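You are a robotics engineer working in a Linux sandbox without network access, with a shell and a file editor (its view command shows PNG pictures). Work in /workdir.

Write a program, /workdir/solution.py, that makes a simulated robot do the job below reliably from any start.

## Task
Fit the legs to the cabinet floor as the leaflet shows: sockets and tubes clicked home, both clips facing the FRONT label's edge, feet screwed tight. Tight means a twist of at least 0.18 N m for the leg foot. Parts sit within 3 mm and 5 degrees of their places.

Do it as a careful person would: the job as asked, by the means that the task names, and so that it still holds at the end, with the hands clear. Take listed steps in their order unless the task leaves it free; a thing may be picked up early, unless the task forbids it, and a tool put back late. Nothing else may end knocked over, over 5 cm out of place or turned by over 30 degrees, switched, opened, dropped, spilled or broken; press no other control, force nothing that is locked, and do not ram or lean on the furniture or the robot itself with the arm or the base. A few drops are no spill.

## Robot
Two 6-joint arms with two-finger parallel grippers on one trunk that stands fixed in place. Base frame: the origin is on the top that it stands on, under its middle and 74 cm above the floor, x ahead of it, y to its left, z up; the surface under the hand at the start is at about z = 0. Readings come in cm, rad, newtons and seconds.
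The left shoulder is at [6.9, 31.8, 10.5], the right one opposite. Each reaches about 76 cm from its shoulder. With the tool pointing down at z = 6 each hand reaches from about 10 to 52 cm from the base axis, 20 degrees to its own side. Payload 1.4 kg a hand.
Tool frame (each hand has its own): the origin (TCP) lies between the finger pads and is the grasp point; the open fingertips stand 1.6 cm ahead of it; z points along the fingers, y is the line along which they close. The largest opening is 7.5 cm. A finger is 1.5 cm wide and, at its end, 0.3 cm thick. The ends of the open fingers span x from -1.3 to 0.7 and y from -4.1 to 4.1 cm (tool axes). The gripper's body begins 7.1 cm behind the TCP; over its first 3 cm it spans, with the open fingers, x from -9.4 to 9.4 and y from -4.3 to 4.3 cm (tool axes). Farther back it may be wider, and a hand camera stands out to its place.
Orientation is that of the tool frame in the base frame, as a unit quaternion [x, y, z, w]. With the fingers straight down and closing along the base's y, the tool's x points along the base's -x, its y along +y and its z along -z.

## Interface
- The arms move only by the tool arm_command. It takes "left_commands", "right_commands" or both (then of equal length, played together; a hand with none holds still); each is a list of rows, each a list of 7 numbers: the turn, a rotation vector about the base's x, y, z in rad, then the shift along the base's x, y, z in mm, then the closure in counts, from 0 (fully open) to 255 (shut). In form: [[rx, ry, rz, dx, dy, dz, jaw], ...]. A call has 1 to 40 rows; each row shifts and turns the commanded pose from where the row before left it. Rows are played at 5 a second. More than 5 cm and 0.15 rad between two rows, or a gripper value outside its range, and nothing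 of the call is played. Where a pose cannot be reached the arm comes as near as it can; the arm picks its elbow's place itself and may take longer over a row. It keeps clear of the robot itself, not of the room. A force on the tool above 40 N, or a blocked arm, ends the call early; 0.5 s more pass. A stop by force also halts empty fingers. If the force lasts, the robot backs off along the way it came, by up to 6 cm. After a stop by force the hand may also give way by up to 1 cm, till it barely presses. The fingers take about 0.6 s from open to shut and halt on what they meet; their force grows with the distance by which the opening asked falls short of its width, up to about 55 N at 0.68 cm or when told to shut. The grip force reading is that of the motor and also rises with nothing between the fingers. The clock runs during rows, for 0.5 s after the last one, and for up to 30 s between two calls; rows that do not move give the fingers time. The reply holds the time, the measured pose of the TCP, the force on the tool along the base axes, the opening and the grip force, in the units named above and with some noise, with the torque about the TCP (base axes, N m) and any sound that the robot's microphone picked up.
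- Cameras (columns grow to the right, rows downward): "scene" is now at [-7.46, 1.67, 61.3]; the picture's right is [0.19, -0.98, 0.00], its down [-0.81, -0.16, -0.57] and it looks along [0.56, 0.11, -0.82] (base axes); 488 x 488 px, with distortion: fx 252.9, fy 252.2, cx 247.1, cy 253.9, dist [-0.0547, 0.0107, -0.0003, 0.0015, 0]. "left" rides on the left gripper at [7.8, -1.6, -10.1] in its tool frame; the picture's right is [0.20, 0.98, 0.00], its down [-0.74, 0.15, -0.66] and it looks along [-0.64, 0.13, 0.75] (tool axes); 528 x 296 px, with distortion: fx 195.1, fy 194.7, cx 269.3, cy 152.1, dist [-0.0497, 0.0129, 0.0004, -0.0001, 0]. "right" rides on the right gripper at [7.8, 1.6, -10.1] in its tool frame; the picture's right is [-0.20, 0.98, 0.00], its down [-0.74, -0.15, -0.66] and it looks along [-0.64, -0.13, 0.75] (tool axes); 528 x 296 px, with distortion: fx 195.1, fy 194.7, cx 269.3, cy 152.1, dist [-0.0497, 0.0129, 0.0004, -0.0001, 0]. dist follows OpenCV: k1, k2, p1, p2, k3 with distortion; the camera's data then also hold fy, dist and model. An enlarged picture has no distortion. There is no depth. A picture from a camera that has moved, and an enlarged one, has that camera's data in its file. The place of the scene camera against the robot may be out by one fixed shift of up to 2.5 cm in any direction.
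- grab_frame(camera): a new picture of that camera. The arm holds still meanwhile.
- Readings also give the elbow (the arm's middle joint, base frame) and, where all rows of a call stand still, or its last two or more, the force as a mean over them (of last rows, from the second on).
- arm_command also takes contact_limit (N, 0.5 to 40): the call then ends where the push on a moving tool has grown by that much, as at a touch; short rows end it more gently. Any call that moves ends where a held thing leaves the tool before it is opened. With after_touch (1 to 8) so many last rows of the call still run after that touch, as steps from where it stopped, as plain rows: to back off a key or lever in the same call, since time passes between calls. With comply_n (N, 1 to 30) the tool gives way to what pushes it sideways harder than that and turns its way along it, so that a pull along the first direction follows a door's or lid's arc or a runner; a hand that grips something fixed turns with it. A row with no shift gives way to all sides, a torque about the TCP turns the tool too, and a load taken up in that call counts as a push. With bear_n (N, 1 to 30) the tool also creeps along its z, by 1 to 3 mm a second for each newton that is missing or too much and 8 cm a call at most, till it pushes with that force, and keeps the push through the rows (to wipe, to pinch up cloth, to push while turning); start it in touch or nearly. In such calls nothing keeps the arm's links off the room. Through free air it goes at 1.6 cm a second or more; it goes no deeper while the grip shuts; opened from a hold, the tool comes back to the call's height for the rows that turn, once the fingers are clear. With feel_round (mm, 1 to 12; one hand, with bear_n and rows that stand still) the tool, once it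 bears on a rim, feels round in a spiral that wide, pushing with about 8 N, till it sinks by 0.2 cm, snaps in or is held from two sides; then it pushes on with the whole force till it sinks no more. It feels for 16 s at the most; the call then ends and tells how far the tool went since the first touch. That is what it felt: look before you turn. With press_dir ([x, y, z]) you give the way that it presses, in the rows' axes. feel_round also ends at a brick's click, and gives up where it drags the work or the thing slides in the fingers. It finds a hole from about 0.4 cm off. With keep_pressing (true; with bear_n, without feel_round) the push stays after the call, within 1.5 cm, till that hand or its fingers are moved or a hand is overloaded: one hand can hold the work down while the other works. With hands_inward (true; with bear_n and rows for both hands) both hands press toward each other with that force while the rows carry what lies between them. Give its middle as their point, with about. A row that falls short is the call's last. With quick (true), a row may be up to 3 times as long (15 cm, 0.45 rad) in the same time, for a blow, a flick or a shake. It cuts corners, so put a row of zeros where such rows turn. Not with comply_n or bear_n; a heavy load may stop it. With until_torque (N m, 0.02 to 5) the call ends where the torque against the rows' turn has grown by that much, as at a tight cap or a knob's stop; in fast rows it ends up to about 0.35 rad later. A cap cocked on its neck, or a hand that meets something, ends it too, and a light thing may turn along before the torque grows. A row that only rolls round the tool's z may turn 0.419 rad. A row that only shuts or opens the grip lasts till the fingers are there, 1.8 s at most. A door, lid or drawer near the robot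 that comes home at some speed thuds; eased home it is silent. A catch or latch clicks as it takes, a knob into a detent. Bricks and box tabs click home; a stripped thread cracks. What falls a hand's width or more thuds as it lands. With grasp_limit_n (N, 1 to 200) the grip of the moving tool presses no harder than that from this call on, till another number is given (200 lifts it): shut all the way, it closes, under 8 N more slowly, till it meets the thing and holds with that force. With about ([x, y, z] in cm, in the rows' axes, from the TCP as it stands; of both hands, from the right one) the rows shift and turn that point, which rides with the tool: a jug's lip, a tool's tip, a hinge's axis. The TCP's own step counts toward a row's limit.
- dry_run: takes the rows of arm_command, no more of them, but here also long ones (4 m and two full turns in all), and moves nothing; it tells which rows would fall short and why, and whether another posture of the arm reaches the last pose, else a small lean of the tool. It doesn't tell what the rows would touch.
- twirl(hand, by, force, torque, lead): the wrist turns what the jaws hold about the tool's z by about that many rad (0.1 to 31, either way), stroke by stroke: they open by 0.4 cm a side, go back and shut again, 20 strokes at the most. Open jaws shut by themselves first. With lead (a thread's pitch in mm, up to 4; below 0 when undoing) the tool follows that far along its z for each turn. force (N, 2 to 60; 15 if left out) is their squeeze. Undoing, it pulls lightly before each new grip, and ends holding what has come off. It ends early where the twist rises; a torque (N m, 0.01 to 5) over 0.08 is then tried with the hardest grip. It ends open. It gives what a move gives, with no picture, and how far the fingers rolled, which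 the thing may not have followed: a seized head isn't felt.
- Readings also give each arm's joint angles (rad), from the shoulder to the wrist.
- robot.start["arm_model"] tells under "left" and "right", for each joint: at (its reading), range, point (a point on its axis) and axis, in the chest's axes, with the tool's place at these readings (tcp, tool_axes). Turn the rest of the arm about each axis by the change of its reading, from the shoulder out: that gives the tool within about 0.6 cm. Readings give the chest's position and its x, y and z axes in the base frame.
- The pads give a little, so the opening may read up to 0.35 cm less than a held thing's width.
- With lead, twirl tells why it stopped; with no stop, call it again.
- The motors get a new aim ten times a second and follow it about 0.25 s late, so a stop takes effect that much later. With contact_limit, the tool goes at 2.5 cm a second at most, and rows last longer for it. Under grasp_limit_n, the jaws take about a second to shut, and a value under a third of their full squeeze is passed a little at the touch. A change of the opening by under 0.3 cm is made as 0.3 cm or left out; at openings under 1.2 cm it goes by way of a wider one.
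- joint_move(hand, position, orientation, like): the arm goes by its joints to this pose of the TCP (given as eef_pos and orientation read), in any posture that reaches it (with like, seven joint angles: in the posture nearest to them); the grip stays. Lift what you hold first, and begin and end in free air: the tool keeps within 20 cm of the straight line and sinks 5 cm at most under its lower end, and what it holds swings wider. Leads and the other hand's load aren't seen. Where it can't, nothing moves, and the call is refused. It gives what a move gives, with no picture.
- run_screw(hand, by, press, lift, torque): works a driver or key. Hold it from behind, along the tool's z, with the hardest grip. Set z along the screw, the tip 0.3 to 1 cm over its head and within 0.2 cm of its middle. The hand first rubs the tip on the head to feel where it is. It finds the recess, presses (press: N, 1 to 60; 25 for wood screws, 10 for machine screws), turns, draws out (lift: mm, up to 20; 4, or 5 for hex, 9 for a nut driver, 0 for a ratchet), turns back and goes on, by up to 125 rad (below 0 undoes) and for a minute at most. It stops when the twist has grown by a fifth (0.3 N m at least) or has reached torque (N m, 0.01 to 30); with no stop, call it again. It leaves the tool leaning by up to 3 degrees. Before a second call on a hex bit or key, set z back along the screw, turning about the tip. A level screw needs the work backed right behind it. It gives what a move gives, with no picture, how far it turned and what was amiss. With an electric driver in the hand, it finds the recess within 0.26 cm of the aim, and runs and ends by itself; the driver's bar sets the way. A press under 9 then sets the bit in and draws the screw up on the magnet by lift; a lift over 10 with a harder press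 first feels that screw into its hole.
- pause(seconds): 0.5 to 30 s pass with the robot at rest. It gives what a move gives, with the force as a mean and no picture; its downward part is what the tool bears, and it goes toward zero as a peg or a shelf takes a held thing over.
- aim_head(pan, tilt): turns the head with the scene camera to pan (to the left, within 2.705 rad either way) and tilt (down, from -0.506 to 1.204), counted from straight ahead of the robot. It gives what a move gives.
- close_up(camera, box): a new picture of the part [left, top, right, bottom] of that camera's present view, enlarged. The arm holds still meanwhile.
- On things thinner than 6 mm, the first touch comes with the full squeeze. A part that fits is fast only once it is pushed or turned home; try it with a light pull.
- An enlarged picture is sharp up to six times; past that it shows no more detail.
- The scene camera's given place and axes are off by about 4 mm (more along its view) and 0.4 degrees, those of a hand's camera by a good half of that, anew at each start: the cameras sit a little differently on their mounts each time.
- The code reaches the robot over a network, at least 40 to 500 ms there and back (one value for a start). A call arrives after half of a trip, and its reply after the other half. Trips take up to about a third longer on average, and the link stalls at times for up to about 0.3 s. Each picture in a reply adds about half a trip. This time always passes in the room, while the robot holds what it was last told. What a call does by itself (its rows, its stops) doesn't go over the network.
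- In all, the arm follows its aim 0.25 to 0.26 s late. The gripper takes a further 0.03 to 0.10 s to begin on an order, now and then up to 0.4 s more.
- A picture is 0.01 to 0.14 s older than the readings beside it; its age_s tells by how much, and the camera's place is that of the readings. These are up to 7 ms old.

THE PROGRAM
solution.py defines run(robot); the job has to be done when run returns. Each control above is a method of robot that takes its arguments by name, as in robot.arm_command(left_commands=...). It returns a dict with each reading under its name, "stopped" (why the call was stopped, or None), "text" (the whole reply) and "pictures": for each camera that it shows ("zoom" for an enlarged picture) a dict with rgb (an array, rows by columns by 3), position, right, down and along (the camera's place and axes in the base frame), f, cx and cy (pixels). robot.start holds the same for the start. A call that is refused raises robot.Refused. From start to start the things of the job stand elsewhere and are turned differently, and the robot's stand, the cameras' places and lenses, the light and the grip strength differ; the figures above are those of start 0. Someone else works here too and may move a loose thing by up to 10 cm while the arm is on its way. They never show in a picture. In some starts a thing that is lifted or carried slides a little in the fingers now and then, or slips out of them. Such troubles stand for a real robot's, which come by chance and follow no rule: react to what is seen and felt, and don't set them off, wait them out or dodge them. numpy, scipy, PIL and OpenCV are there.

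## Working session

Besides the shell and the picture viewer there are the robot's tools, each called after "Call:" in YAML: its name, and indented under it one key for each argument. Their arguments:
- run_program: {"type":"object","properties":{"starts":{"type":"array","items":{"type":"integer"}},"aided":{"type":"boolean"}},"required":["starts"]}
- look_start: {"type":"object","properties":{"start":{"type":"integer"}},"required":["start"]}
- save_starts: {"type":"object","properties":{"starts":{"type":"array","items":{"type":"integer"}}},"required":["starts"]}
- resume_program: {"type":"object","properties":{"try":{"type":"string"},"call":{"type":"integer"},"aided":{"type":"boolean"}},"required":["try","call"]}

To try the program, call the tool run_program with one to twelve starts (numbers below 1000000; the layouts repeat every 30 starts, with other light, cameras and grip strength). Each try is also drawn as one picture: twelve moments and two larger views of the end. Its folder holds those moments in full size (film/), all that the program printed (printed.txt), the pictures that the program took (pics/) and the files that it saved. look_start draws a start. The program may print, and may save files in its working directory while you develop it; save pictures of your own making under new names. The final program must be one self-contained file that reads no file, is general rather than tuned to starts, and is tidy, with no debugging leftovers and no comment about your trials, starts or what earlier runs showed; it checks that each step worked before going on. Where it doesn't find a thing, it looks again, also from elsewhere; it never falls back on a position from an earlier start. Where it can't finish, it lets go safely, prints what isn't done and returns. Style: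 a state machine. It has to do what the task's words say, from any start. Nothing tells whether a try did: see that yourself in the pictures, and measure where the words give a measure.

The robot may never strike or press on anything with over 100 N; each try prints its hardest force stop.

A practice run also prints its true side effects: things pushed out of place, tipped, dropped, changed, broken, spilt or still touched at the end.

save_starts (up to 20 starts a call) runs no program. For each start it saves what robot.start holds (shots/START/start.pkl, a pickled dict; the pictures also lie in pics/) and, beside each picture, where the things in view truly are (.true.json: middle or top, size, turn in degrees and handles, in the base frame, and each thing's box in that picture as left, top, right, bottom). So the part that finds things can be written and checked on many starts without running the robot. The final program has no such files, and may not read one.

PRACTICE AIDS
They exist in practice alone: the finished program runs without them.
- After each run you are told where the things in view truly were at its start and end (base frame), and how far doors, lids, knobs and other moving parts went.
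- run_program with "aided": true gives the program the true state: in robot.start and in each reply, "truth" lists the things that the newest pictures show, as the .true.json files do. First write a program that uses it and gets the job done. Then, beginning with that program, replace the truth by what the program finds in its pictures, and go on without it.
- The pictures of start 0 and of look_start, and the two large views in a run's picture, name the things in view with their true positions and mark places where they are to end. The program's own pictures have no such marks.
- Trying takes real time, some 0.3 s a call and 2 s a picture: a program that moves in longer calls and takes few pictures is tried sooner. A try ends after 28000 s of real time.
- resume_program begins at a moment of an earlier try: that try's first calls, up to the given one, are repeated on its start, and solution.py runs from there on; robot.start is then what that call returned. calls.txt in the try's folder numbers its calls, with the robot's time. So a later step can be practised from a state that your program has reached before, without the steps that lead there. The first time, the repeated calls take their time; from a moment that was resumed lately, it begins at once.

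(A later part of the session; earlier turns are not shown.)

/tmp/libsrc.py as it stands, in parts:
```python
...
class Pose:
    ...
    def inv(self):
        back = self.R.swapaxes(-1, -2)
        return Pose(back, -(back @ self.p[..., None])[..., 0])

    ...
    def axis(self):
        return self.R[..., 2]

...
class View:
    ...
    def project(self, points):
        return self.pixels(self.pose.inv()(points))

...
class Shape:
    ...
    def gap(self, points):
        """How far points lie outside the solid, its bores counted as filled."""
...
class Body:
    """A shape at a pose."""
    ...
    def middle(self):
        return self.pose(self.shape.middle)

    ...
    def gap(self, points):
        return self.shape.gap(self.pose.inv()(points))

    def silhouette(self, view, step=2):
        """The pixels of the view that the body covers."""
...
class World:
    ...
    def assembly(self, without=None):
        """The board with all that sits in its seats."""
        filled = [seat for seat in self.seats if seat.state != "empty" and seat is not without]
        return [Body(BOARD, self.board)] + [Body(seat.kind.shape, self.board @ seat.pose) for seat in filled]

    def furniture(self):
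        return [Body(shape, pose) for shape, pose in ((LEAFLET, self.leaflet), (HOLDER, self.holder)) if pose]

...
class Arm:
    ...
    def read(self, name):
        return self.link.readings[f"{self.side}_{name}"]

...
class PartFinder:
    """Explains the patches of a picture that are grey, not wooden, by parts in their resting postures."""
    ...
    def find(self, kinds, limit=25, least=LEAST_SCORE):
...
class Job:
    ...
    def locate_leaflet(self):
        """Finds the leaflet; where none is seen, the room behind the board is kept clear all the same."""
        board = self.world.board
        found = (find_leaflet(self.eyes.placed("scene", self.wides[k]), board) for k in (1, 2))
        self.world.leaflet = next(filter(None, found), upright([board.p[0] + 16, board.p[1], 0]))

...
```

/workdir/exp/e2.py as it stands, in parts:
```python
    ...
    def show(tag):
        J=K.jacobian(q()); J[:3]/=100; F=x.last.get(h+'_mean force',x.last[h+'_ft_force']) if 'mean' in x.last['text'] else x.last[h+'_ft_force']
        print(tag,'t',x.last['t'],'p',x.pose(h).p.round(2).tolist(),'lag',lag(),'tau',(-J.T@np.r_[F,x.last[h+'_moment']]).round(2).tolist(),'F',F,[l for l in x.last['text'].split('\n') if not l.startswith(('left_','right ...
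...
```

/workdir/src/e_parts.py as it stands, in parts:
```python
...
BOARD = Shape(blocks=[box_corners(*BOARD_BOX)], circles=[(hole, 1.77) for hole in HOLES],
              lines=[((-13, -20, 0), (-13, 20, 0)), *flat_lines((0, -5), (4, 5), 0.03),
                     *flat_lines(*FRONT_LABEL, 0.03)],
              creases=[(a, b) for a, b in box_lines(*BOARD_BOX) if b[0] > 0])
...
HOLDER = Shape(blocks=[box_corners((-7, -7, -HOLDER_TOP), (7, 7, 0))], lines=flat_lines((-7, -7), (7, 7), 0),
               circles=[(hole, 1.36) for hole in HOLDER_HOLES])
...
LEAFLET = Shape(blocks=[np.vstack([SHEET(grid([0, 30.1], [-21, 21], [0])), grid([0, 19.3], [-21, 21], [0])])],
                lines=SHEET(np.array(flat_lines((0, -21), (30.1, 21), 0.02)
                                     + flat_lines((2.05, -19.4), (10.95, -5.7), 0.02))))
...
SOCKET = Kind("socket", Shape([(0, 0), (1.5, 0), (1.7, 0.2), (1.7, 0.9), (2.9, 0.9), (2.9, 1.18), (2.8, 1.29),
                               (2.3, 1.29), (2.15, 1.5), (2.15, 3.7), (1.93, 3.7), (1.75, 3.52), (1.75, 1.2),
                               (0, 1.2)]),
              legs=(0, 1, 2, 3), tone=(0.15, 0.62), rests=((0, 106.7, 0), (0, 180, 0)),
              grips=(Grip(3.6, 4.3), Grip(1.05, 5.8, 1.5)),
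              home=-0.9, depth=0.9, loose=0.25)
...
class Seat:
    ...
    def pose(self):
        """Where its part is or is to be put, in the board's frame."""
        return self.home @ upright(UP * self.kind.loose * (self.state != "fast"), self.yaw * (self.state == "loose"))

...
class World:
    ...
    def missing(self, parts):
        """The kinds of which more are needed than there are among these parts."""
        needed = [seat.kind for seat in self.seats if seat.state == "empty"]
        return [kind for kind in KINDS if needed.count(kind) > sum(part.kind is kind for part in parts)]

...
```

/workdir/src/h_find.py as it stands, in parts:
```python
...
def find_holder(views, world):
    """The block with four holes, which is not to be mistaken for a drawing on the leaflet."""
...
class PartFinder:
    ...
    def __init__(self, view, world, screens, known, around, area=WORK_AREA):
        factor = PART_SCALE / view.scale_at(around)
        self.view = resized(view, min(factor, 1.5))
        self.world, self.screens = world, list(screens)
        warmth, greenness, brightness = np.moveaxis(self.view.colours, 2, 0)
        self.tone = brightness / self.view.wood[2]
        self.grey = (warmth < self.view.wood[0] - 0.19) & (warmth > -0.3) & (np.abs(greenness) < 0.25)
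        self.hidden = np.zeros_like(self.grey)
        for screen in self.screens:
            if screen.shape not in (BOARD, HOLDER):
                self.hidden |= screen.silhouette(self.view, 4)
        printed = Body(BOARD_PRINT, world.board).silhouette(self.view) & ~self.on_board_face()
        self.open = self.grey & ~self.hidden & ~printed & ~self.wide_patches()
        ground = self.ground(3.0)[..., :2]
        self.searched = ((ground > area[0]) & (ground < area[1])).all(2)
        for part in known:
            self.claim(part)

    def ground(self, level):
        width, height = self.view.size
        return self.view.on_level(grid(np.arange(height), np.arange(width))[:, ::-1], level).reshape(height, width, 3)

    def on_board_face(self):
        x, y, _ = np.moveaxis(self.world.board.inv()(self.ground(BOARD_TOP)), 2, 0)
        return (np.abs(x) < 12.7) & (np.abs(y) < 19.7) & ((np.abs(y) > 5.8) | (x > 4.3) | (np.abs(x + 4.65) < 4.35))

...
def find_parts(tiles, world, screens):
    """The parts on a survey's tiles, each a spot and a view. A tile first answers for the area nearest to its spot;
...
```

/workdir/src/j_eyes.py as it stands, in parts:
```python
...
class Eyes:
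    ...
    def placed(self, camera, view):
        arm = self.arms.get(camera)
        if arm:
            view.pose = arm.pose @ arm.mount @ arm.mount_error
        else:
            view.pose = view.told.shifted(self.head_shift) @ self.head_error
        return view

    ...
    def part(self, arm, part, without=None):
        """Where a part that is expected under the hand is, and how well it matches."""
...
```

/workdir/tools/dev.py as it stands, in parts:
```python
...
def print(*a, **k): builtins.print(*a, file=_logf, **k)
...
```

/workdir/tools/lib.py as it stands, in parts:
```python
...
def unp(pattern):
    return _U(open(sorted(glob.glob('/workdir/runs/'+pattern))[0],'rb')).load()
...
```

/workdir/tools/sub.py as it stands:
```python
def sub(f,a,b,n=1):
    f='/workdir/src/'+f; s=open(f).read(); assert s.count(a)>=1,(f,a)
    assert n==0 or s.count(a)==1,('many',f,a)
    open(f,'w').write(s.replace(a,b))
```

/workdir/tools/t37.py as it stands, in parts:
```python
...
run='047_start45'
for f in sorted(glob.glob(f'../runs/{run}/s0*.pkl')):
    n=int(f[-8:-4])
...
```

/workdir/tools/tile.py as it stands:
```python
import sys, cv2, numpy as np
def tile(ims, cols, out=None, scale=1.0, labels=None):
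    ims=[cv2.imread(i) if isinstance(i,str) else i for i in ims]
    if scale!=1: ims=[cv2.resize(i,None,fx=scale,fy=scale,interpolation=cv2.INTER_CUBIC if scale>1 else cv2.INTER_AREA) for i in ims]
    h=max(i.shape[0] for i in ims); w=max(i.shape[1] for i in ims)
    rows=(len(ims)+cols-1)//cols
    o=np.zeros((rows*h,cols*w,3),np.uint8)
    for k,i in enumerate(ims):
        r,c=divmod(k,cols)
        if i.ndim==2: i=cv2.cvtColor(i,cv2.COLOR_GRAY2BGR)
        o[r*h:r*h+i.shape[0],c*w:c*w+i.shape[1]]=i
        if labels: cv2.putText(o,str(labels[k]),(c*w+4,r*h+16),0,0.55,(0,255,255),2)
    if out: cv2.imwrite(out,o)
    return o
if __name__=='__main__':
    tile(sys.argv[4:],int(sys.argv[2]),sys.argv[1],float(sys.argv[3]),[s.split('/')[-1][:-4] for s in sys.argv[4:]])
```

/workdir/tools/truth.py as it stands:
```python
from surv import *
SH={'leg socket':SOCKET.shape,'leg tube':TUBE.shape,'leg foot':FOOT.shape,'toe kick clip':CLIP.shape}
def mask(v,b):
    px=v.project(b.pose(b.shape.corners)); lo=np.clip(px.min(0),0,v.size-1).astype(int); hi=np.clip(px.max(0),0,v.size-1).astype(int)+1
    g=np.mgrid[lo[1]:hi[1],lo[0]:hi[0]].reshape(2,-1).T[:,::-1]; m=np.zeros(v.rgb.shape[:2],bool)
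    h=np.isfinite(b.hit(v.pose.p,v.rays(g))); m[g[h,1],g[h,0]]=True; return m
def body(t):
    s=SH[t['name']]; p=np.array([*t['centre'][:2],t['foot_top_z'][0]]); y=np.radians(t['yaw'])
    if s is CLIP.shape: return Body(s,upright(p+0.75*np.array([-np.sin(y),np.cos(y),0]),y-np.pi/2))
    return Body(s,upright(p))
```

```bash
cd /workdir && grep -n "^\[\|Setback\|part \|DROP\|cpu" runs/053_start151/log.txt | grep -v SEARCH | sed -e 's/\[(.clip.*(.socket/..(socket/' | cut -c1-170 | head -90
```

```text
3:      [('clip', 41.6, 10.1, 0, 0.83), ('tube', 22.9, -47.0, 0, 0.82), ('tube', 31.1, -45.6, 0, 0.81), ('clip', 52.7, 19.4, 0, 0.8), ('tube', 50.4, -45.5, 0, 0.76), ('tu
6:      [('clip', 41.6, 10.1, 0, 0.83), ('tube', 22.9, -47.0, 0, 0.82), ('tube', 31.1, -45.6, 0, 0.81), ('clip', 52.7, 19.4, 0, 0.8), ('tube', 50.4, -45.5, 0, 0.76), ('tu
9:      [('clip', 41.6, 10.1, 0, 0.83), ('tube', 22.9, -47.0, 0, 0.82), ('tube', 31.1, -45.6, 0, 0.81), ('clip', 52.7, 19.4, 0, 0.8), ('tube', 50.4, -45.5, 0, 0.76), ('tu
12:      [('clip', 41.6, 10.1, 0, 0.83), ('tube', 22.9, -47.0, 0, 0.82), ('tube', 31.1, -45.6, 0, 0.81), ('clip', 52.7, 19.4, 0, 0.8), ('tube', 50.4, -45.5, 0, 0.76), ('t
15:      [('clip', 41.6, 10.1, 0, 0.83), ('tube', 22.9, -47.0, 0, 0.82), ('tube', 31.1, -45.6, 0, 0.81), ('clip', 52.7, 19.4, 0, 0.8), ('tube', 50.4, -45.5, 0, 0.76), ('t
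18:      [('clip', 41.6, 10.1, 0, 0.83), ('tube', 22.9, -47.0, 0, 0.82), ('tube', 31.1, -45.6, 0, 0.81), ('clip', 52.7, 19.4, 0, 0.8), ('tube', 50.4, -45.5, 0, 0.76), ('t
21:      [('clip', 41.6, 10.1, 0, 0.83), ('tube', 22.9, -47.0, 0, 0.82), ('tube', 31.1, -45.6, 0, 0.81), ('clip', 52.7, 19.4, 0, 0.8), ('tube', 50.4, -45.5, 0, 0.76), ('t
24:      [('clip', 41.6, 10.1, 0, 0.83), ('tube', 22.9, -47.0, 0, 0.82), ('tube', 31.1, -45.6, 0, 0.81), ('clip', 52.7, 19.4, 0, 0.8), ('tube', 50.4, -45.5, 0, 0.76), ('t
27:      [('clip', 41.6, 10.1, 0, 0.83), ('tube', 22.9, -47.0, 0, 0.82), ('tube', 31.1, -45.6, 0, 0.81), ('clip', 52.7, 19.4, 0, 0.8), ('tube', 50.4, -45.5, 0, 0.76), ('t
30:      [('clip', 41.6, 10.1, 0, 0.83), ('tube', 22.9, -47.0, 0, 0.82), ('tube', 31.1, -45.6, 0, 0.81), ('clip', 52.7, 19.4, 0, 0.8), ('tube', 50.4, -45.5, 0, 0.76), ('t
31:Setback: no socket is in sight
32:[209] t=380 RECOVER 
34:[211] t=383 SURVEY 
35:[237] t=405 TAKE_STOCK 
37:      [('clip', 41.6, 10.1, 0, 0.83), ('tube', 22.9, -47.0, 0, 0.82), ('clip', 52.7, 19.4, 0, 0.8), ('tube', 31.1, -45.6, 0, 0.79), ('tube', 50.4, -45.5, 0, 0.76), ('t
40:      [('clip', 41.6, 10.1, 0, 0.83), ('tube', 22.9, -47.0, 0, 0.82), ('clip', 52.7, 19.4, 0, 0.8), ('tube', 31.1, -45.6, 0, 0.79), ('tube', 50.4, -45.5, 0, 0.76), ('t
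43:      [('clip', 41.6, 10.1, 0, 0.83), ('tube', 22.9, -47.0, 0, 0.82), ('clip', 52.7, 19.4, 0, 0.8), ('tube', 31.1, -45.6, 0, 0.79), ('tube', 50.4, -45.5, 0, 0.76), ('t
46:      [('clip', 41.6, 10.1, 0, 0.83), ('tube', 22.9, -47.0, 0, 0.82), ('clip', 52.7, 19.4, 0, 0.8), ('tube', 31.1, -45.6, 0, 0.79), ('tube', 50.4, -45.5, 0, 0.76), ('t
49:      [('clip', 41.6, 10.1, 0, 0.83), ('tube', 22.9, -47.0, 0, 0.82), ('clip', 52.7, 19.4, 0, 0.8), ('tube', 31.1, -45.6, 0, 0.79), ('tube', 50.4, -45.5, 0, 0.76), ('t
52:      [('clip', 41.6, 10.1, 0, 0.83), ('tube', 22.9, -47.0, 0, 0.82), ('clip', 52.7, 19.4, 0, 0.8), ('tube', 31.1, -45.6, 0, 0.79), ('tube', 50.4, -45.5, 0, 0.76), ('t
55:      [('clip', 41.6, 10.1, 0, 0.83), ('tube', 22.9, -47.0, 0, 0.82), ('clip', 52.7, 19.4, 0, 0.8), ('tube', 31.1, -45.6, 0, 0.79), ('tube', 50.4, -45.5, 0, 0.76), ('t
58:      [('clip', 41.6, 10.1, 0, 0.83), ('tube', 22.9, -47.0, 0, 0.82), ('clip', 52.7, 19.4, 0, 0.8), ('tube', 31.1, -45.6, 0, 0.79), ('tube', 50.4, -45.5, 0, 0.76), ('t
61:      [('clip', 41.6, 10.1, 0, 0.83), ('tube', 22.9, -47.0, 0, 0.82), ('clip', 52.7, 19.4, 0, 0.8), ('tube', 31.1, -45.6, 0, 0.79), ('tube', 50.4, -45.5, 0, 0.76), ('t
64:      [('clip', 41.6, 10.1, 0, 0.83), ('tube', 22.9, -47.0, 0, 0.82), ('clip', 52.7, 19.4, 0, 0.8), ('tube', 31.1, -45.6, 0, 0.79), ('tube', 50.4, -45.5, 0, 0.76), ('t
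67:      [('clip', 41.6, 10.1, 0, 0.83), ('tube', 22.9, -47.0, 0, 0.82), ('clip', 52.7, 19.4, 0, 0.8), ('tube', 31.1, -45.6, 0, 0.79), ('tube', 50.4, -45.5, 0, 0.76), ('t
70:      [('clip', 41.6, 10.1, 0, 0.83), ('tube', 22.9, -47.0, 0, 0.82), ('clip', 52.7, 19.4, 0, 0.8), ('tube', 31.1, -45.6, 0, 0.79), ('tube', 50.4, -45.5, 0, 0.76), ('t
73:      [('clip', 41.6, 10.1, 0, 0.83), ('tube', 22.9, -47.0, 0, 0.82), ('clip', 52.7, 19.4, 0, 0.8), ('tube', 31.1, -45.6, 0, 0.79), ('tube', 50.4, -45.5, 0, 0.76), ('t
75:     part m0.40 n324 [-0.4  2.  -0.4  1.9 -0.7 -0. ] (11) f001
77:      [('clip', 41.6, 10.1, 0, 0.83), ('tube', 22.9, -47.0, 0, 0.82), ('clip', 52.7, 19.4, 0, 0.8), ('tube', 31.1, -45.6, 0, 0.79), ('tube', 50.4, -45.5, 0, 0.76), ('t
80:      [('clip', 41.6, 10.1, 0, 0.83), ('tube', 22.9, -47.0, 0, 0.82), ('clip', 52.7, 19.4, 0, 0.8), ('tube', 31.1, -45.6, 0, 0.79), ('tube', 50.4, -45.5, 0, 0.76), ('t
81:Setback: no socket is in sight
82:[275] t=540 RECOVER 
84:[277] t=543 SURVEY 
85:[303] t=562 TAKE_STOCK 
87:      [('clip', 41.6, 10.1, 0, 0.82), ('tube', 22.9, -47.0, 0, 0.81), ('clip', 52.7, 19.4, 0, 0.81), ('tube', 31.1, -45.6, 0, 0.81), ('tube', 50.4, -45.5, 0, 0.78), ('
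90:      [('clip', 41.6, 10.1, 0, 0.82), ('tube', 22.9, -47.0, 0, 0.81), ('clip', 52.7, 19.4, 0, 0.81), ('tube', 31.1, -45.6, 0, 0.81), ('tube', 50.4, -45.5, 0, 0.78), ('
93:      [('clip', 41.6, 10.1, 0, 0.82), ('tube', 22.9, -47.0, 0, 0.81), ('clip', 52.7, 19.4, 0, 0.81), ('tube', 31.1, -45.6, 0, 0.81), ('tube', 50.4, -45.5, 0, 0.78), ('
96:      [('clip', 41.6, 10.1, 0, 0.82), ('tube', 22.9, -47.0, 0, 0.81), ('clip', 52.7, 19.4, 0, 0.81), ('tube', 31.1, -45.6, 0, 0.81), ('tube', 50.4, -45.5, 0, 0.78), ('
99:      [('clip', 41.6, 10.1, 0, 0.82), ('tube', 22.9, -47.0, 0, 0.81), ('clip', 52.7, 19.4, 0, 0.81), ('tube', 31.1, -45.6, 0, 0.81), ('tube', 50.4, -45.5, 0, 0.78), ('
102:      [('clip', 41.6, 10.1, 0, 0.82), ('tube', 22.9, -47.0, 0, 0.81), ('clip', 52.7, 19.4, 0, 0.81), ('tube', 31.1, -45.6, 0, 0.81), ('tube', 50.4, -45.5, 0, 0.78), (
105:      [('clip', 41.6, 10.1, 0, 0.82), ('tube', 22.9, -47.0, 0, 0.81), ('clip', 52.7, 19.4, 0, 0.81), ('tube', 31.1, -45.6, 0, 0.81), ('tube', 50.4, -45.5, 0, 0.78), (
108:      [('clip', 41.6, 10.1, 0, 0.82), ('tube', 22.9, -47.0, 0, 0.81), ('clip', 52.7, 19.4, 0, 0.81), ('tube', 31.1, -45.6, 0, 0.81), ('tube', 50.4, -45.5, 0, 0.78), (
111:      [('clip', 41.6, 10.1, 0, 0.82), ('tube', 22.9, -47.0, 0, 0.81), ('clip', 52.7, 19.4, 0, 0.81), ('tube', 31.1, -45.6, 0, 0.81), ('tube', 50.4, -45.5, 0, 0.78), (
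114:      [('clip', 41.6, 10.1, 0, 0.82), ('tube', 22.9, -47.0, 0, 0.81), ('clip', 52.7, 19.4, 0, 0.81), ('tube', 31.1, -45.6, 0, 0.81), ('tube', 50.4, -45.5, 0, 0.78), (
117:      [('clip', 41.6, 10.1, 0, 0.82), ('tube', 22.9, -47.0, 0, 0.81), ('clip', 52.7, 19.4, 0, 0.81), ('tube', 31.1, -45.6, 0, 0.81), ('tube', 50.4, -45.5, 0, 0.78), (
120:      [('clip', 41.6, 10.1, 0, 0.82), ('tube', 22.9, -47.0, 0, 0.81), ('clip', 52.7, 19.4, 0, 0.81), ('tube', 31.1, -45.6, 0, 0.81), ('tube', 50.4, -45.5, 0, 0.78), (
123:      [('clip', 41.6, 10.1, 0, 0.82), ('tube', 22.9, -47.0, 0, 0.81), ('clip', 52.7, 19.4, 0, 0.81), ('tube', 31.1, -45.6, 0, 0.81), ('tube', 50.4, -45.5, 0, 0.78), (
126:      [('clip', 41.6, 10.1, 0, 0.82), ('tube', 22.9, -47.0, 0, 0.81), ('clip', 52.7, 19.4, 0, 0.81), ('tube', 31.1, -45.6, 0, 0.81), ('tube', 50.4, -45.5, 0, 0.78), (
129:      [('clip', 41.6, 10.1, 0, 0.82), ('tube', 22.9, -47.0, 0, 0.81), ('clip', 52.7, 19.4, 0, 0.81), ('tube', 31.1, -45.6, 0, 0.81), ('tube', 50.4, -45.5, 0, 0.78), (
130:Setback: no socket is in sight
131:[338] t=682 RECOVER 
133:[340] t=686 SURVEY 
134:[366] t=707 TAKE_STOCK 
136:      [('clip', 41.6, 10.0, 0, 0.83), ('tube', 22.9, -47.0, 0, 0.82), ('tube', 31.1, -45.6, 0, 0.8), ('clip', 52.7, 19.4, 0, 0.8), ('tube', 50.4, -45.5, 0, 0.77), ('t
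139:      [('clip', 41.6, 10.0, 0, 0.83), ('tube', 22.9, -47.0, 0, 0.82), ('tube', 31.1, -45.6, 0, 0.8), ('clip', 52.7, 19.4, 0, 0.8), ('tube', 50.4, -45.5, 0, 0.77), ('t
142:      [('clip', 41.6, 10.0, 0, 0.83), ('tube', 22.9, -47.0, 0, 0.82), ('tube', 31.1, -45.6, 0, 0.8), ('clip', 52.7, 19.4, 0, 0.8), ('tube', 50.4, -45.5, 0, 0.77), ('t
145:      [('clip', 41.6, 10.0, 0, 0.83), ('tube', 22.9, -47.0, 0, 0.82), ('tube', 31.1, -45.6, 0, 0.8), ('clip', 52.7, 19.4, 0, 0.8), ('tube', 50.4, -45.5, 0, 0.77), ('t
148:      [('clip', 41.6, 10.0, 0, 0.83), ('tube', 22.9, -47.0, 0, 0.82), ('tube', 31.1, -45.6, 0, 0.8), ('clip', 52.7, 19.4, 0, 0.8), ('tube', 50.4, -45.5, 0, 0.77), ('t
151:      [('clip', 41.6, 10.0, 0, 0.83), ('tube', 22.9, -47.0, 0, 0.82), ('tube', 31.1, -45.6, 0, 0.8), ('clip', 52.7, 19.4, 0, 0.8), ('tube', 50.4, -45.5, 0, 0.77), ('t
154:      [('clip', 41.6, 10.0, 0, 0.83), ('tube', 22.9, -47.0, 0, 0.82), ('tube', 31.1, -45.6, 0, 0.8), ('clip', 52.7, 19.4, 0, 0.8), ('tube', 50.4, -45.5, 0, 0.77), ('t
157:      [('clip', 41.6, 10.0, 0, 0.83), ('tube', 22.9, -47.0, 0, 0.82), ('tube', 31.1, -45.6, 0, 0.8), ('clip', 52.7, 19.4, 0, 0.8), ('tube', 50.4, -45.5, 0, 0.77), ('t
160:      [('clip', 41.6, 10.0, 0, 0.83), ('tube', 22.9, -47.0, 0, 0.82), ('tube', 31.1, -45.6, 0, 0.8), ('clip', 52.7, 19.4, 0, 0.8), ('tube', 50.4, -45.5, 0, 0.77), ('t
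163:      [('clip', 41.6, 10.0, 0, 0.83), ('tube', 22.9, -47.0, 0, 0.82), ('tube', 31.1, -45.6, 0, 0.8), ('clip', 52.7, 19.4, 0, 0.8), ('tube', 50.4, -45.5, 0, 0.77), ('t
166:      [('clip', 41.6, 10.0, 0, 0.83), ('tube', 22.9, -47.0, 0, 0.82), ('tube', 31.1, -45.6, 0, 0.8), ('clip', 52.7, 19.4, 0, 0.8), ('tube', 50.4, -45.5, 0, 0.77), ('t
169:      [('clip', 41.6, 10.0, 0, 0.83), ('tube', 22.9, -47.0, 0, 0.82), ('tube', 31.1, -45.6, 0, 0.8), ('clip', 52.7, 19.4, 0, 0.8), ('tube', 50.4, -45.5, 0, 0.77), ('t
172:      [('clip', 41.6, 10.0, 0, 0.83), ('tube', 22.9, -47.0, 0, 0.82), ('tube', 31.1, -45.6, 0, 0.8), ('clip', 52.7, 19.4, 0, 0.8), ('tube', 50.4, -45.5, 0, 0.77), ('t
175:      [('clip', 41.6, 10.0, 0, 0.83), ('tube', 22.9, -47.0, 0, 0.82), ('tube', 31.1, -45.6, 0, 0.8), ('clip', 52.7, 19.4, 0, 0.8), ('tube', 50.4, -45.5, 0, 0.77), ('t
178:      [('clip', 41.6, 10.0, 0, 0.83), ('tube', 22.9, -47.0, 0, 0.82), ('tube', 31.1, -45.6, 0, 0.8), ('clip', 52.7, 19.4, 0, 0.8), ('tube', 50.4, -45.5, 0, 0.77), ('t
179:Setback: no socket is in sight
180:[401] t=828 RECOVER 
182:[403] t=831 SURVEY 
183:[429] t=855 TAKE_STOCK 
185:      [('tube', 22.9, -47.0, 0, 0.82), ('clip', 41.6, 10.1, 0, 0.82), ('tube', 31.1, -45.6, 0, 0.8), ('clip', 52.7, 19.4, 0, 0.8), ('tube', 50.4, -45.5, 0, 0.77), ('t
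188:      [('tube', 22.9, -47.0, 0, 0.82), ('clip', 41.6, 10.1, 0, 0.82), ('tube', 31.1, -45.6, 0, 0.8), ('clip', 52.7, 19.4, 0, 0.8), ('tube', 50.4, -45.5, 0, 0.77), ('t
191:      [('tube', 22.9, -47.0, 0, 0.82), ('clip', 41.6, 10.1, 0, 0.82), ('tube', 31.1, -45.6, 0, 0.8), ('clip', 52.7, 19.4, 0, 0.8), ('tube', 50.4, -45.5, 0, 0.77), ('t
194:      [('tube', 22.9, -47.0, 0, 0.82), ('clip', 41.6, 10.1, 0, 0.82), ('tube', 31.1, -45.6, 0, 0.8), ('clip', 52.7, 19.4, 0, 0.8), ('tube', 50.4, -45.5, 0, 0.77), ('t
197:      [('tube', 22.9, -47.0, 0, 0.82), ('clip', 41.6, 10.1, 0, 0.82), ('tube', 31.1, -45.6, 0, 0.8), ('clip', 52.7, 19.4, 0, 0.8), ('tube', 50.4, -45.5, 0, 0.77), ('t
200:      [('tube', 22.9, -47.0, 0, 0.82), ('clip', 41.6, 10.1, 0, 0.82), ('tube', 31.1, -45.6, 0, 0.8), ('clip', 52.7, 19.4, 0, 0.8), ('tube', 50.4, -45.5, 0, 0.77), ('t
203:      [('tube', 22.9, -47.0, 0, 0.82), ('clip', 41.6, 10.1, 0, 0.82), ('tube', 31.1, -45.6, 0, 0.8), ('clip', 52.7, 19.4, 0, 0.8), ('tube', 50.4, -45.5, 0, 0.77), ('t
206:      [('tube', 22.9, -47.0, 0, 0.82), ('clip', 41.6, 10.1, 0, 0.82), ('tube', 31.1, -45.6, 0, 0.8), ('clip', 52.7, 19.4, 0, 0.8), ('tube', 50.4, -45.5, 0, 0.77), ('t
209:      [('tube', 22.9, -47.0, 0, 0.82), ('clip', 41.6, 10.1, 0, 0.82), ('tube', 31.1, -45.6, 0, 0.8), ('clip', 52.7, 19.4, 0, 0.8), ('tube', 50.4, -45.5, 0, 0.77), ('t
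212:      [('tube', 22.9, -47.0, 0, 0.82), ('clip', 41.6, 10.1, 0, 0.82), ('tube', 31.1, -45.6, 0, 0.8), ('clip', 52.7, 19.4, 0, 0.8), ('tube', 50.4, -45.5, 0, 0.77), ('t
215:      [('tube', 22.9, -47.0, 0, 0.82), ('clip', 41.6, 10.1, 0, 0.82), ('tube', 31.1, -45.6, 0, 0.8), ('clip', 52.7, 19.4, 0, 0.8), ('tube', 50.4, -45.5, 0, 0.77), ('t
218:      [('tube', 22.9, -47.0, 0, 0.82), ('clip', 41.6, 10.1, 0, 0.82), ('tube', 31.1, -45.6, 0, 0.8), ('clip', 52.7, 19.4, 0, 0.8), ('tube', 50.4, -45.5, 0, 0.77), ('t
221:      [('tube', 22.9, -47.0, 0, 0.82), ('clip', 41.6, 10.1, 0, 0.82), ('tube', 31.1, -45.6, 0, 0.8), ('clip', 52.7, 19.4, 0, 0.8), ('tube', 50.4, -45.5, 0, 0.77), ('t
224:      [('tube', 22.9, -47.0, 0, 0.82), ('clip', 41.6, 10.1, 0, 0.82), ('tube', 31.1, -45.6, 0, 0.8), ('clip', 52.7, 19.4, 0, 0.8), ('tube', 50.4, -45.5, 0, 0.77), ('t
227:      [('tube', 22.9, -47.0, 0, 0.82), ('clip', 41.6, 10.1, 0, 0.82), ('tube', 31.1, -45.6, 0, 0.8), ('clip', 52.7, 19.4, 0, 0.8), ('tube', 50.4, -45.5, 0, 0.77), ('t
228:Setback: no socket is in sight
229:[464] t=979 RECOVER 
231:[466] t=982 SURVEY 
```

```bash
cd /workdir && grep -n "Setback\|part m\|PICK\|SHIFT" runs/053_start151/log.txt | cut -c1-130 | tail -22; ls runs/053_start151/f*.png | head -20; python3 - <<'E'
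import cv2,glob,numpy as np
fs=sorted(glob.glob('/workdir/runs/053_start151/f0*part.png'))[:6]
ims=[cv2.resize(cv2.imread(f),(300,300)) for f in fs]
while len(ims)<6: ims.append(ims[0]*0)
cv2.imwrite('/tmp/o.png',np.vstack([np.hstack(ims[:3]),np.hstack(ims[3:])]))
E
```

```text
31:Setback: no socket is in sight
75:     part m0.40 n324 [-0.4  2.  -0.4  1.9 -0.7 -0. ] (11) f001
81:Setback: no socket is in sight
130:Setback: no socket is in sight
179:Setback: no socket is in sight
228:Setback: no socket is in sight
277:Setback: no socket is in sight
326:Setback: no socket is in sight
runs/053_start151/f001_part.png
runs/053_start151/film.png
```

View /tmp/o.png

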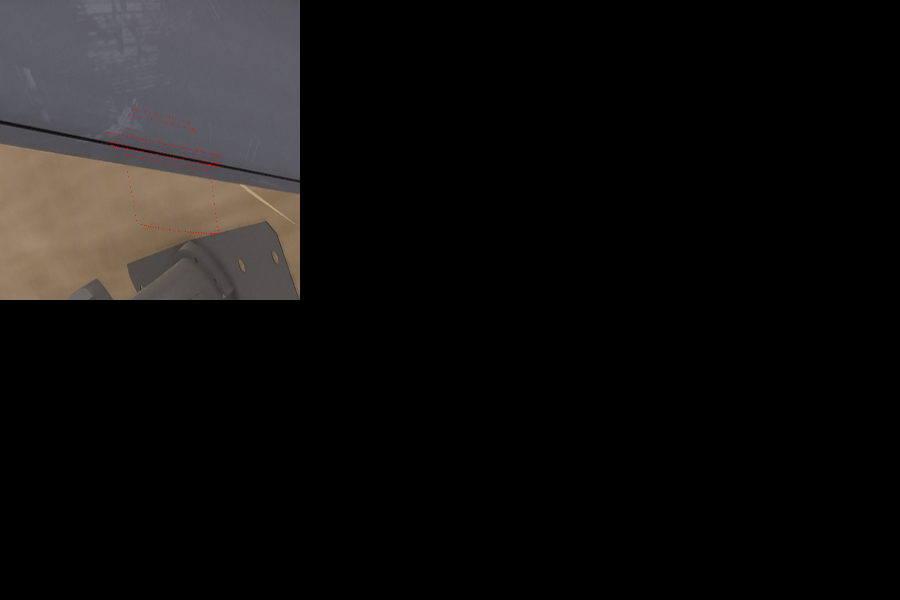

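```bash
cd /workdir && cat > tools/t48.py <<'E'
from lib import *
_,job=unp('053_start151/stock0237.pkl')
w=job.world
P=np.array([47.3-1.2,-20.8,3.0])
ims=[]
for spot,v in job.tiles:
    v=job.eyes.placed('scene',v); u=v.project(P)
    if (u>30).all() and (u<v.size-30).all():
        scr=w.assembly()+w.furniture()+job.robot_in_survey
        f=PartFinder(v,w,scr,[],spot)
        c=f.view.project(P).astype(int); r=70
        im=np.pad(f.view.rgb[...,::-1],((r,r),(r,r),(0,0)))[c[1]:c[1]+2*r,c[0]:c[0]+2*r]
        m=np.pad(np.dstack([f.open,f.grey,f.hidden]).astype(np.uint8)*255,((r,r),(r,r),(0,0)))[c[1]:c[1]+2*r,c[0]:c[0]+2*r]
        ims.append(cv2.resize(np.hstack([im,m]),None,fx=2.5,fy=2.5,interpolation=cv2.INTER_CUBIC)); print(spot)
cv2.imwrite('/tmp/o.png',np.vstack(ims))
E
cd tools; python3 t48.py
```

```text
[48.    -7.333  2.   ]
[ 48.    -37.333   2.   ]
```

View /tmp/o.png

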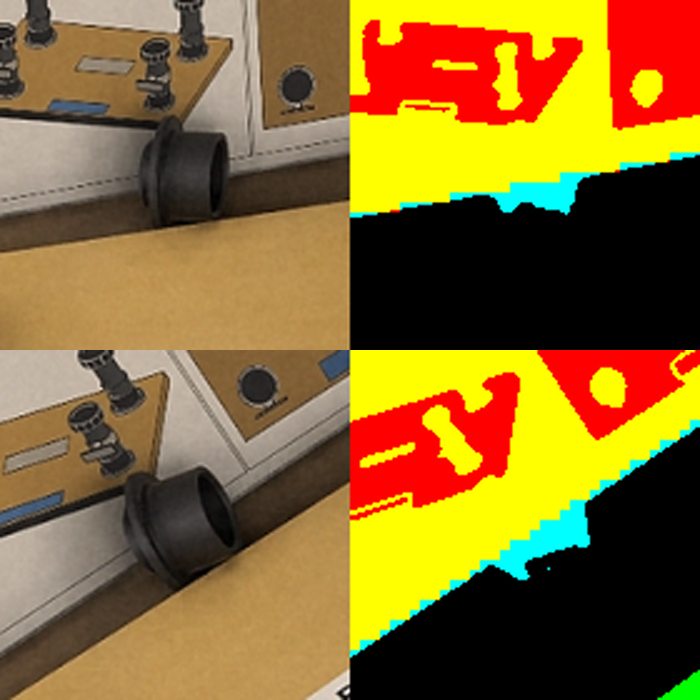

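```bash
cd /workdir && cat tools/tfind.py; grep -n "def unhidden" -A16 src/d_shape.py; grep -n "LEAFLET" src/*.py; ls runs/*/stock00*.pkl | wc -l; ls runs/0{40,51,52}*/stock00[0-9][0-9].pkl | wc -l
```

```text
from truth import *
K=kins(); NM={'leg socket':SOCKET,'leg tube':TUBE,'leg foot':FOOT,'toe kick clip':CLIP}
def judge(parts,T):
    out=[]
    for p in parts:
        t=min([t for t in T if t['name'] in NM],key=lambda t:np.linalg.norm(p.middle-t['centre'])); d=np.linalg.norm(p.middle-t['centre']); tilt=np.degrees(np.arccos(np.clip(p.pose.axis[2],-1,1)))
        ok=NM[t['name']] is p.kind and d<1.6 and abs(tilt-t['tilt'])<10
        if ok and p.kind is CLIP: ok=abs(wrap(p.pose.yaw-np.radians(t['yaw']-90)))<.15
        if ok: t['seen']=max(t.get('seen',0),p.score)
        out.append('%s%s %.2f/%.1f'%('' if ok else '**',p.kind.name[0],p.score,d)+('' if ok else ' %s tilt %d'%(p.middle.round(),tilt)))
    return ', '.join(out)+' missed '+str([(t['name'],t['centre'],t['tilt']) for t in T if t['name'] in NM and 'seen' not in t])
if __name__=='__main__':
  for s in [int(a) for a in sys.argv[1:]] or (0,2,3,10,12,15,17,18):
    V,T,board,f=load(s); W=World(); t0=time.time()
    wides=[v for t,v,e in V if t=='wide']; W.board=board
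    W.leaflet=find_leaflet(V[1][1],board); W.holder=find_holder(wides,W); e=V[-1][2]
    robot=POLE[:2]+[b for h in HANDS for b in arm_base(K[h])+arm_links(K[h],K[h].from_reading(e['read'][h+'_joint angles']))]+[Body(gripper_shape(7.5,.5),readpose(e,h)) for h in HANDS]
    spots=[np.array([x,board.p[1]+dy,2]) for dy in (-20,20,-56,56) for x in (14,48)]
    t0=time.time(); parts=find_parts(list(zip(spots,[v for t,v,e in V if t=='tile'])),W,W.assembly()+W.furniture()+robot)
    print(s,'%.0fs'%(time.time()-t0),judge(parts,T),flush=True)
169:def unhidden(eye, points, screens, slack=0.1):
170-    """Which points none of the screening bodies hides from the eye."""
171-    distance = np.linalg.norm(points - eye, axis=1)
172-    rays, seen = (points - eye) / distance[:, None], np.ones(len(points), bool)
173-    for screen in screens:
174-        seen &= screen.hit(eye, rays) > distance - slack
175-    return seen
176-
177-
178-def seen_edges(view, bodies, screens=(), gap=5.0):
179-    """The bodies' edge points that the view shows, about so many pixels apart, and their directions."""
180-    eye, points, directions = view.pose.p, [], []
181-    for body in bodies:
182-        uneven = 8 < body.shape.radius > 0.25 * np.linalg.norm(body.middle - eye)
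183-        spacing = 0.2 if uneven else np.clip(gap / view.scale_at(body.middle), body.shape.radius / 60, 0.8)
184-        p, d = body.shape.edges(body.pose.inv()(eye), spacing)
185-        p, d = body.pose(p), d @ body.pose.R.T
src/e_parts.py:22:LEAFLET = Shape(blocks=[np.vstack([SHEET(grid([0, 30.1], [-21, 21], [0])), grid([0, 19.3], [-21, 21], [0])])],
src/e_parts.py:131:        return [Body(shape, pose) for shape, pose in ((LEAFLET, self.leaflet), (HOLDER, self.holder)) if pose]
src/h_find.py:64:        return unhidden(views[0].pose.p, pose.p[None], [Body(LEAFLET, world.leaflet)])[0]
src/h_find.py:94:    pose, match = best_placed(view, LEAFLET, poses, 9 * view.scale_at(poses[0].p), flat_slack(30, 0.05))
src/i_plan.py:124:                kept = np.maximum(needs[near] + margin, -0.3 if body.shape in (BOARD, HOLDER, LEAFLET) else 0.1)
src/i_plan.py:454:        self.spots = spots[Body(LEAFLET, world.leaflet).gap(spots) > 1]
94
33
```

```bash
cd /workdir && cat > tools/e26.py <<'E'
from sub import sub
sub('h_find.py',"""        for screen in self.screens:
            if screen.shape not in (BOARD, HOLDER):
                self.hidden |= screen.silhouette(self.view, 4)
""","""        for screen in self.screens:
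            if screen.shape is LEAFLET:
                self.hidden |= screen.silhouette(self.view, 4) & ~self.in_front_of(screen)
            elif screen.shape not in (BOARD, HOLDER):
                self.hidden |= screen.silhouette(self.view, 4)
""")
sub('h_find.py',"""    def on_board_face(self):
""","""    def in_front_of(self, leaflet):
        \"\"\"The pixels where a part that has come to rest against the leaflet would show.\"\"\"
        x, y, _ = np.moveaxis(leaflet.pose.inv()(self.ground(5.0)), 2, 0)
        return x < 4.0

    def on_board_face(self):
""")
E
sed -n 18,26p src/e_parts.py; cat > tools/t49.py <<'E'
from lib import *
for pat in sys.argv[1:]:
    _,job=unp(pat); w=job.world; t=time.time()
    job.locate_leaflet()
    w.holder=find_holder([job.eyes.placed("scene", view) for view in job.wides], w)
    tiles=[(s,job.eyes.placed('scene',v)) for s,v in job.tiles]
    parts=find_parts(tiles,w,w.assembly()+w.furniture()+job.robot_in_survey)
    near=[(p.kind.name,p.middle.round(1),round(float(p.score),2),p.pose.axis.round(1)) for p in parts if Body(LEAFLET,w.leaflet).gap(p.middle[None])[0]<4]
    print(pat,len(parts),[k.name for k in w.missing(parts)],'min %.2f'%min([p.score for p in parts]+[1]),near,'%.0fs'%(time.time()-t),flush=True)
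E
```

```text
HOLDER = Shape(blocks=[box_corners((-7, -7, -HOLDER_TOP), (7, 7, 0))], lines=flat_lines((-7, -7), (7, 7), 0),
               circles=[(hole, 1.36) for hole in HOLDER_HOLES])

SHEET = Pose(turn(LEFT * (0.5 - np.pi / 2)), UP * 0.2)
LEAFLET = Shape(blocks=[np.vstack([SHEET(grid([0, 30.1], [-21, 21], [0])), grid([0, 19.3], [-21, 21], [0])])],
                lines=SHEET(np.array(flat_lines((0, -21), (30.1, 21), 0.02)
                                     + flat_lines((2.05, -19.4), (10.95, -5.7), 0.02))))

PLATE, NECK = ((3.3, -2.6, 0), (3.7, 2.6, 1.8)), ((2.0, -0.8, 0.3), (3.4, 0.8, 1.5))
```

```bash
cd /workdir && python3 - <<'E'
s=open('tools/e26.py').read()
s=s.replace("""        x, y, _ = np.moveaxis(leaflet.pose.inv()(self.ground(5.0)), 2, 0)
        return x < 4.0
""","""        return leaflet.pose.inv()(self.ground(5.0))[..., 0] < 2.7
""")
open('tools/e26.py','w').write(s)
E
cd tools && python3 e26.py && (python3 t49.py 053_start151/stock0237.pkl 052_start151/stock0433.pkl 052_start151/stock0154.pkl; ls ../runs/0{40,51}*/stock00[0-9][0-9].pkl | sed 's#../runs/##' | xargs -P2 -n6 python3 t49.py)
```

```text
053_start151/stock0237.pkl 10 ['socket'] min 0.66 [('tube', array([ 50.4, -45.5,   4.4]), 0.76, array([0., 0., 1.]))] 53s
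052_start151/stock0433.pkl 10 ['socket'] min 0.63 [] 44s
052_start151/stock0154.pkl 11 ['socket'] min 0.63 [] 50s
051_start130/stock0061.pkl 14 [] min 0.68 [] 32s
051_start137/stock0061.pkl 14 [] min 0.62 [('tube', array([ 51.8, -45.1,   4.4]), 0.76, array([-0.,  0.,  1.]))] 42s
051_start132/stock0061.pkl 14 [] min 0.60 [] 34s
051_start133/stock0061.pkl 14 [] min 0.60 [] 32s
051_start134/stock0061.pkl 14 [] min 0.60 [] 35s
051_start135/stock0061.pkl 14 [] min 0.55 [] 45s
051_start136/stock0061.pkl 14 [] min 0.64 [] 34sTraceback (most recent call last):
  File "/workdir/tools/t49.py", line 7, in <module>
    parts=find_parts(tiles,w,w.assembly()+w.furniture()+job.robot_in_survey)
  File "/tmp/libsrc.py", line 1327, in find_parts
    parts = merged(world, parts + PartFinder(view, world, screens, known, spot, area).find(kinds))
  File "/tmp/libsrc.py", line 1335, in merged
    rivals = kept + [other for other in world.dismissed
                                        ^^^^^^^^^^^^^^^
AttributeError: 'World' object has no attribute 'dismissed'. Did you mean: 'dismiss'?
Traceback (most recent call last):
  File "/workdir/tools/t49.py", line 7, in <module>
    parts=find_parts(tiles,w,w.assembly()+w.furniture()+job.robot_in_survey)
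  File "/tmp/libsrc.py", line 1327, in find_parts
    parts = merged(world, parts + PartFinder(view, world, screens, known, spot, area).find(kinds))
  File "/tmp/libsrc.py", line 1335, in merged
    rivals = kept + [other for other in world.dismissed
                                        ^^^^^^^^^^^^^^^
AttributeError: 'World' object has no attribute 'dismissed'. Did you mean: 'dismiss'?
Traceback (most recent call last):
  File "/workdir/tools/t49.py", line 7, in <module>
    parts=find_parts(tiles,w,w.assembly()+w.furniture()+job.robot_in_survey)
  File "/tmp/libsrc.py", line 1327, in find_parts
    parts = merged(world, parts + PartFinder(view, world, screens, known, spot, area).find(kinds))
  File "/tmp/libsrc.py", line 1335, in merged
    rivals = kept + [other for other in world.dismissed
                                        ^^^^^^^^^^^^^^^
AttributeError: 'World' object has no attribute 'dismissed'. Did you mean: 'dismiss'?
```

```bash
cd /workdir && cat > tools/t48.py <<'E'
from lib import *
ims=[]
for pat in ('053_start151/stock0237.pkl','052_start151/stock0433.pkl'):
  _,job=unp(pat)
  w=job.world
  P=np.array([47.3-1.2,-20.8,3.0])
  for spot,v in job.tiles:
    v=job.eyes.placed('scene',v); u=v.project(P)
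    if (u>30).all() and (u<v.size-30).all():
        scr=w.assembly()+w.furniture()+job.robot_in_survey
        f=PartFinder(v,w,scr,[],spot,P[:2]+[[-6],[6]])
        c=f.view.project(P).astype(int); r=70
        im=np.pad(f.view.rgb[...,::-1],((r,r),(r,r),(0,0)))[c[1]:c[1]+2*r,c[0]:c[0]+2*r]
        m=np.pad(np.dstack([f.open,f.grey,f.hidden]).astype(np.uint8)*255,((r,r),(r,r),(0,0)))[c[1]:c[1]+2*r,c[0]:c[0]+2*r]
        ims.append(cv2.resize(np.hstack([im,m]),None,fx=1.6,fy=1.6,interpolation=cv2.INTER_CUBIC)); 
        print(spot,f.view.wood,[(p.kind.name,p.middle,p.pose.axis,p.score) for p in f.find([SOCKET],3,0.1)])
cv2.imwrite('/tmp/o.png',np.vstack([np.hstack(ims[:2]),np.hstack(ims[2:4])]))
E
cd tools; python3 t48.py; grep -n "def likeness" -A8 ../src/e_parts.py;  grep -n "^SOCKET\|^TUBE\|^CLIP\|^FOOT" -A5 ../src/e_parts.py
```

```text
[48.    -7.333  2.   ] [  0.511   0.072 118.682] [('socket', array([ 47.002, -20.744,   2.587]), array([ 0.878,  0.383, -0.287]), np.float64(0.3216534973039812))]
[ 48.    -37.333   2.   ] [ 0.513  0.077 97.88 ] [('socket', array([ 47.333, -20.739,   2.591]), array([ 0.853,  0.436, -0.287]), np.float64(0.29940755426393895))]
[48.    -7.333  2.   ] [  0.511   0.073 118.626] [('socket', array([ 47.498, -17.996,   2.604]), array([ 0.936,  0.204, -0.287]), np.float64(0.5578400497422542))]
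[ 48.    -37.333   2.   ] [ 0.512  0.077 98.341] [('socket', array([ 47.416, -17.765,   2.604]), array([ 0.919,  0.272, -0.287]), np.float64(0.4949919175262163))]
56:    def likeness(self, tones):
57-        """How well brightnesses suit the kind. A face turned to the light, or from it, may leave the usual range."""
58-        low, high = self.tone
59-        return np.interp(tones, [0.6 * low, 0.7 * low, low, high, 1.4 * high, 1.6 * high], [0, 0.8, 1, 1, 0.8, 0])
60-
61-    def has_yaw(self, pose):
62-        return not self.round or abs(pose.axis[2]) < 0.99
63-
64-
65:SOCKET = Kind("socket", Shape([(0, 0), (1.5, 0), (1.7, 0.2), (1.7, 0.9), (2.9, 0.9), (2.9, 1.18), (2.8, 1.29),
66-                               (2.3, 1.29), (2.15, 1.5), (2.15, 3.7), (1.93, 3.7), (1.75, 3.52), (1.75, 1.2),
67-                               (0, 1.2)]),
68-              legs=(0, 1, 2, 3), tone=(0.15, 0.62), rests=((0, 106.7, 0), (0, 180, 0)),
69-              grips=(Grip(3.6, 4.3), Grip(1.05, 5.8, 1.5)),
70-              home=-0.9, depth=0.9, loose=0.25)
71:TUBE = Kind("tube", Shape([(0, 0), (1.5, 0), (1.7, 0.2), (1.7, 4.0), (2.1, 4.0), (2.1, 4.4), (1.7, 4.4), (1.7, 8.65),
72-                           (1.55, 8.8), (1.36, 8.8), (1.22, 8.65), (1.22, 5.5), (0, 5.5)]),
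73-            legs=(0, 1, 2, 3), tone=(0.45, 1.25), rests=((0, 84, 0), (0, 180, 0)),
74-            grips=(Grip(7.0, 3.4), Grip(6.6, 3.4, 0.5, ahead=0.7), Grip(7.4, 3.4, 3.0, ahead=1.25),
75-                   Grip(2.0, 3.4, 0.8), Grip(2.0, 3.4, 1.2, ahead=0.7), Grip(1.6, 3.4, 3.5, ahead=1.25)),
76-            home=0.35, depth=2.45, loose=0.25)
77:CLIP = Kind("clip", Shape([(1.9, 0), (2.19, 0), (2.19, 1.8), (1.9, 1.8), (1.75, 1.65), (1.75, 0.15)],
78-                          [PLATE_LINES.reshape(-1, 3), NECK_LINES.reshape(-1, 3)],
79-                          [*PLATE_LINES, *(line for line in NECK_LINES if line[0, 0] != line[1, 0])]),
80-            legs=(1, 3), tone=(0.7, 2.6), rests=((0, 90, 0), (89.9, 5.3, -5.3)),
81-            grips=(Grip(2.2, 4.38), Grip(0.9, 4.38, 1.5),
82-                   Grip(2.2, 5.89, 0.1, aside=0.755), Grip(0.9, 5.89, 1.5, aside=0.755)),
--
84:FOOT = Kind("foot", Shape([(0, 0), (0.88, 0), (1.19, 0.31), (1.19, 2.6), (1.65, 2.6), (1.65, 3.1), (2.6, 3.1),
85-                           (2.6, 4.5), (2.5, 4.6), (2.0, 4.6), (2.0, 4.45), (0, 4.45)]),
86-            legs=(0, 1, 2, 3), tone=(0.25, 0.85), rests=((0, 63.2, 0), (0, 180, 0)),
87-            grips=(Grip(3.9, 5.2), Grip(4.5, 5.2, 1.0), Grip(2.7, 5.2, 1.5), Grip(0.8, 2.38, 1.0)),
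88-            home=6.55, depth=2.6, loose=0.9)
89-KINDS = (SOCKET, TUBE, CLIP, FOOT)
```

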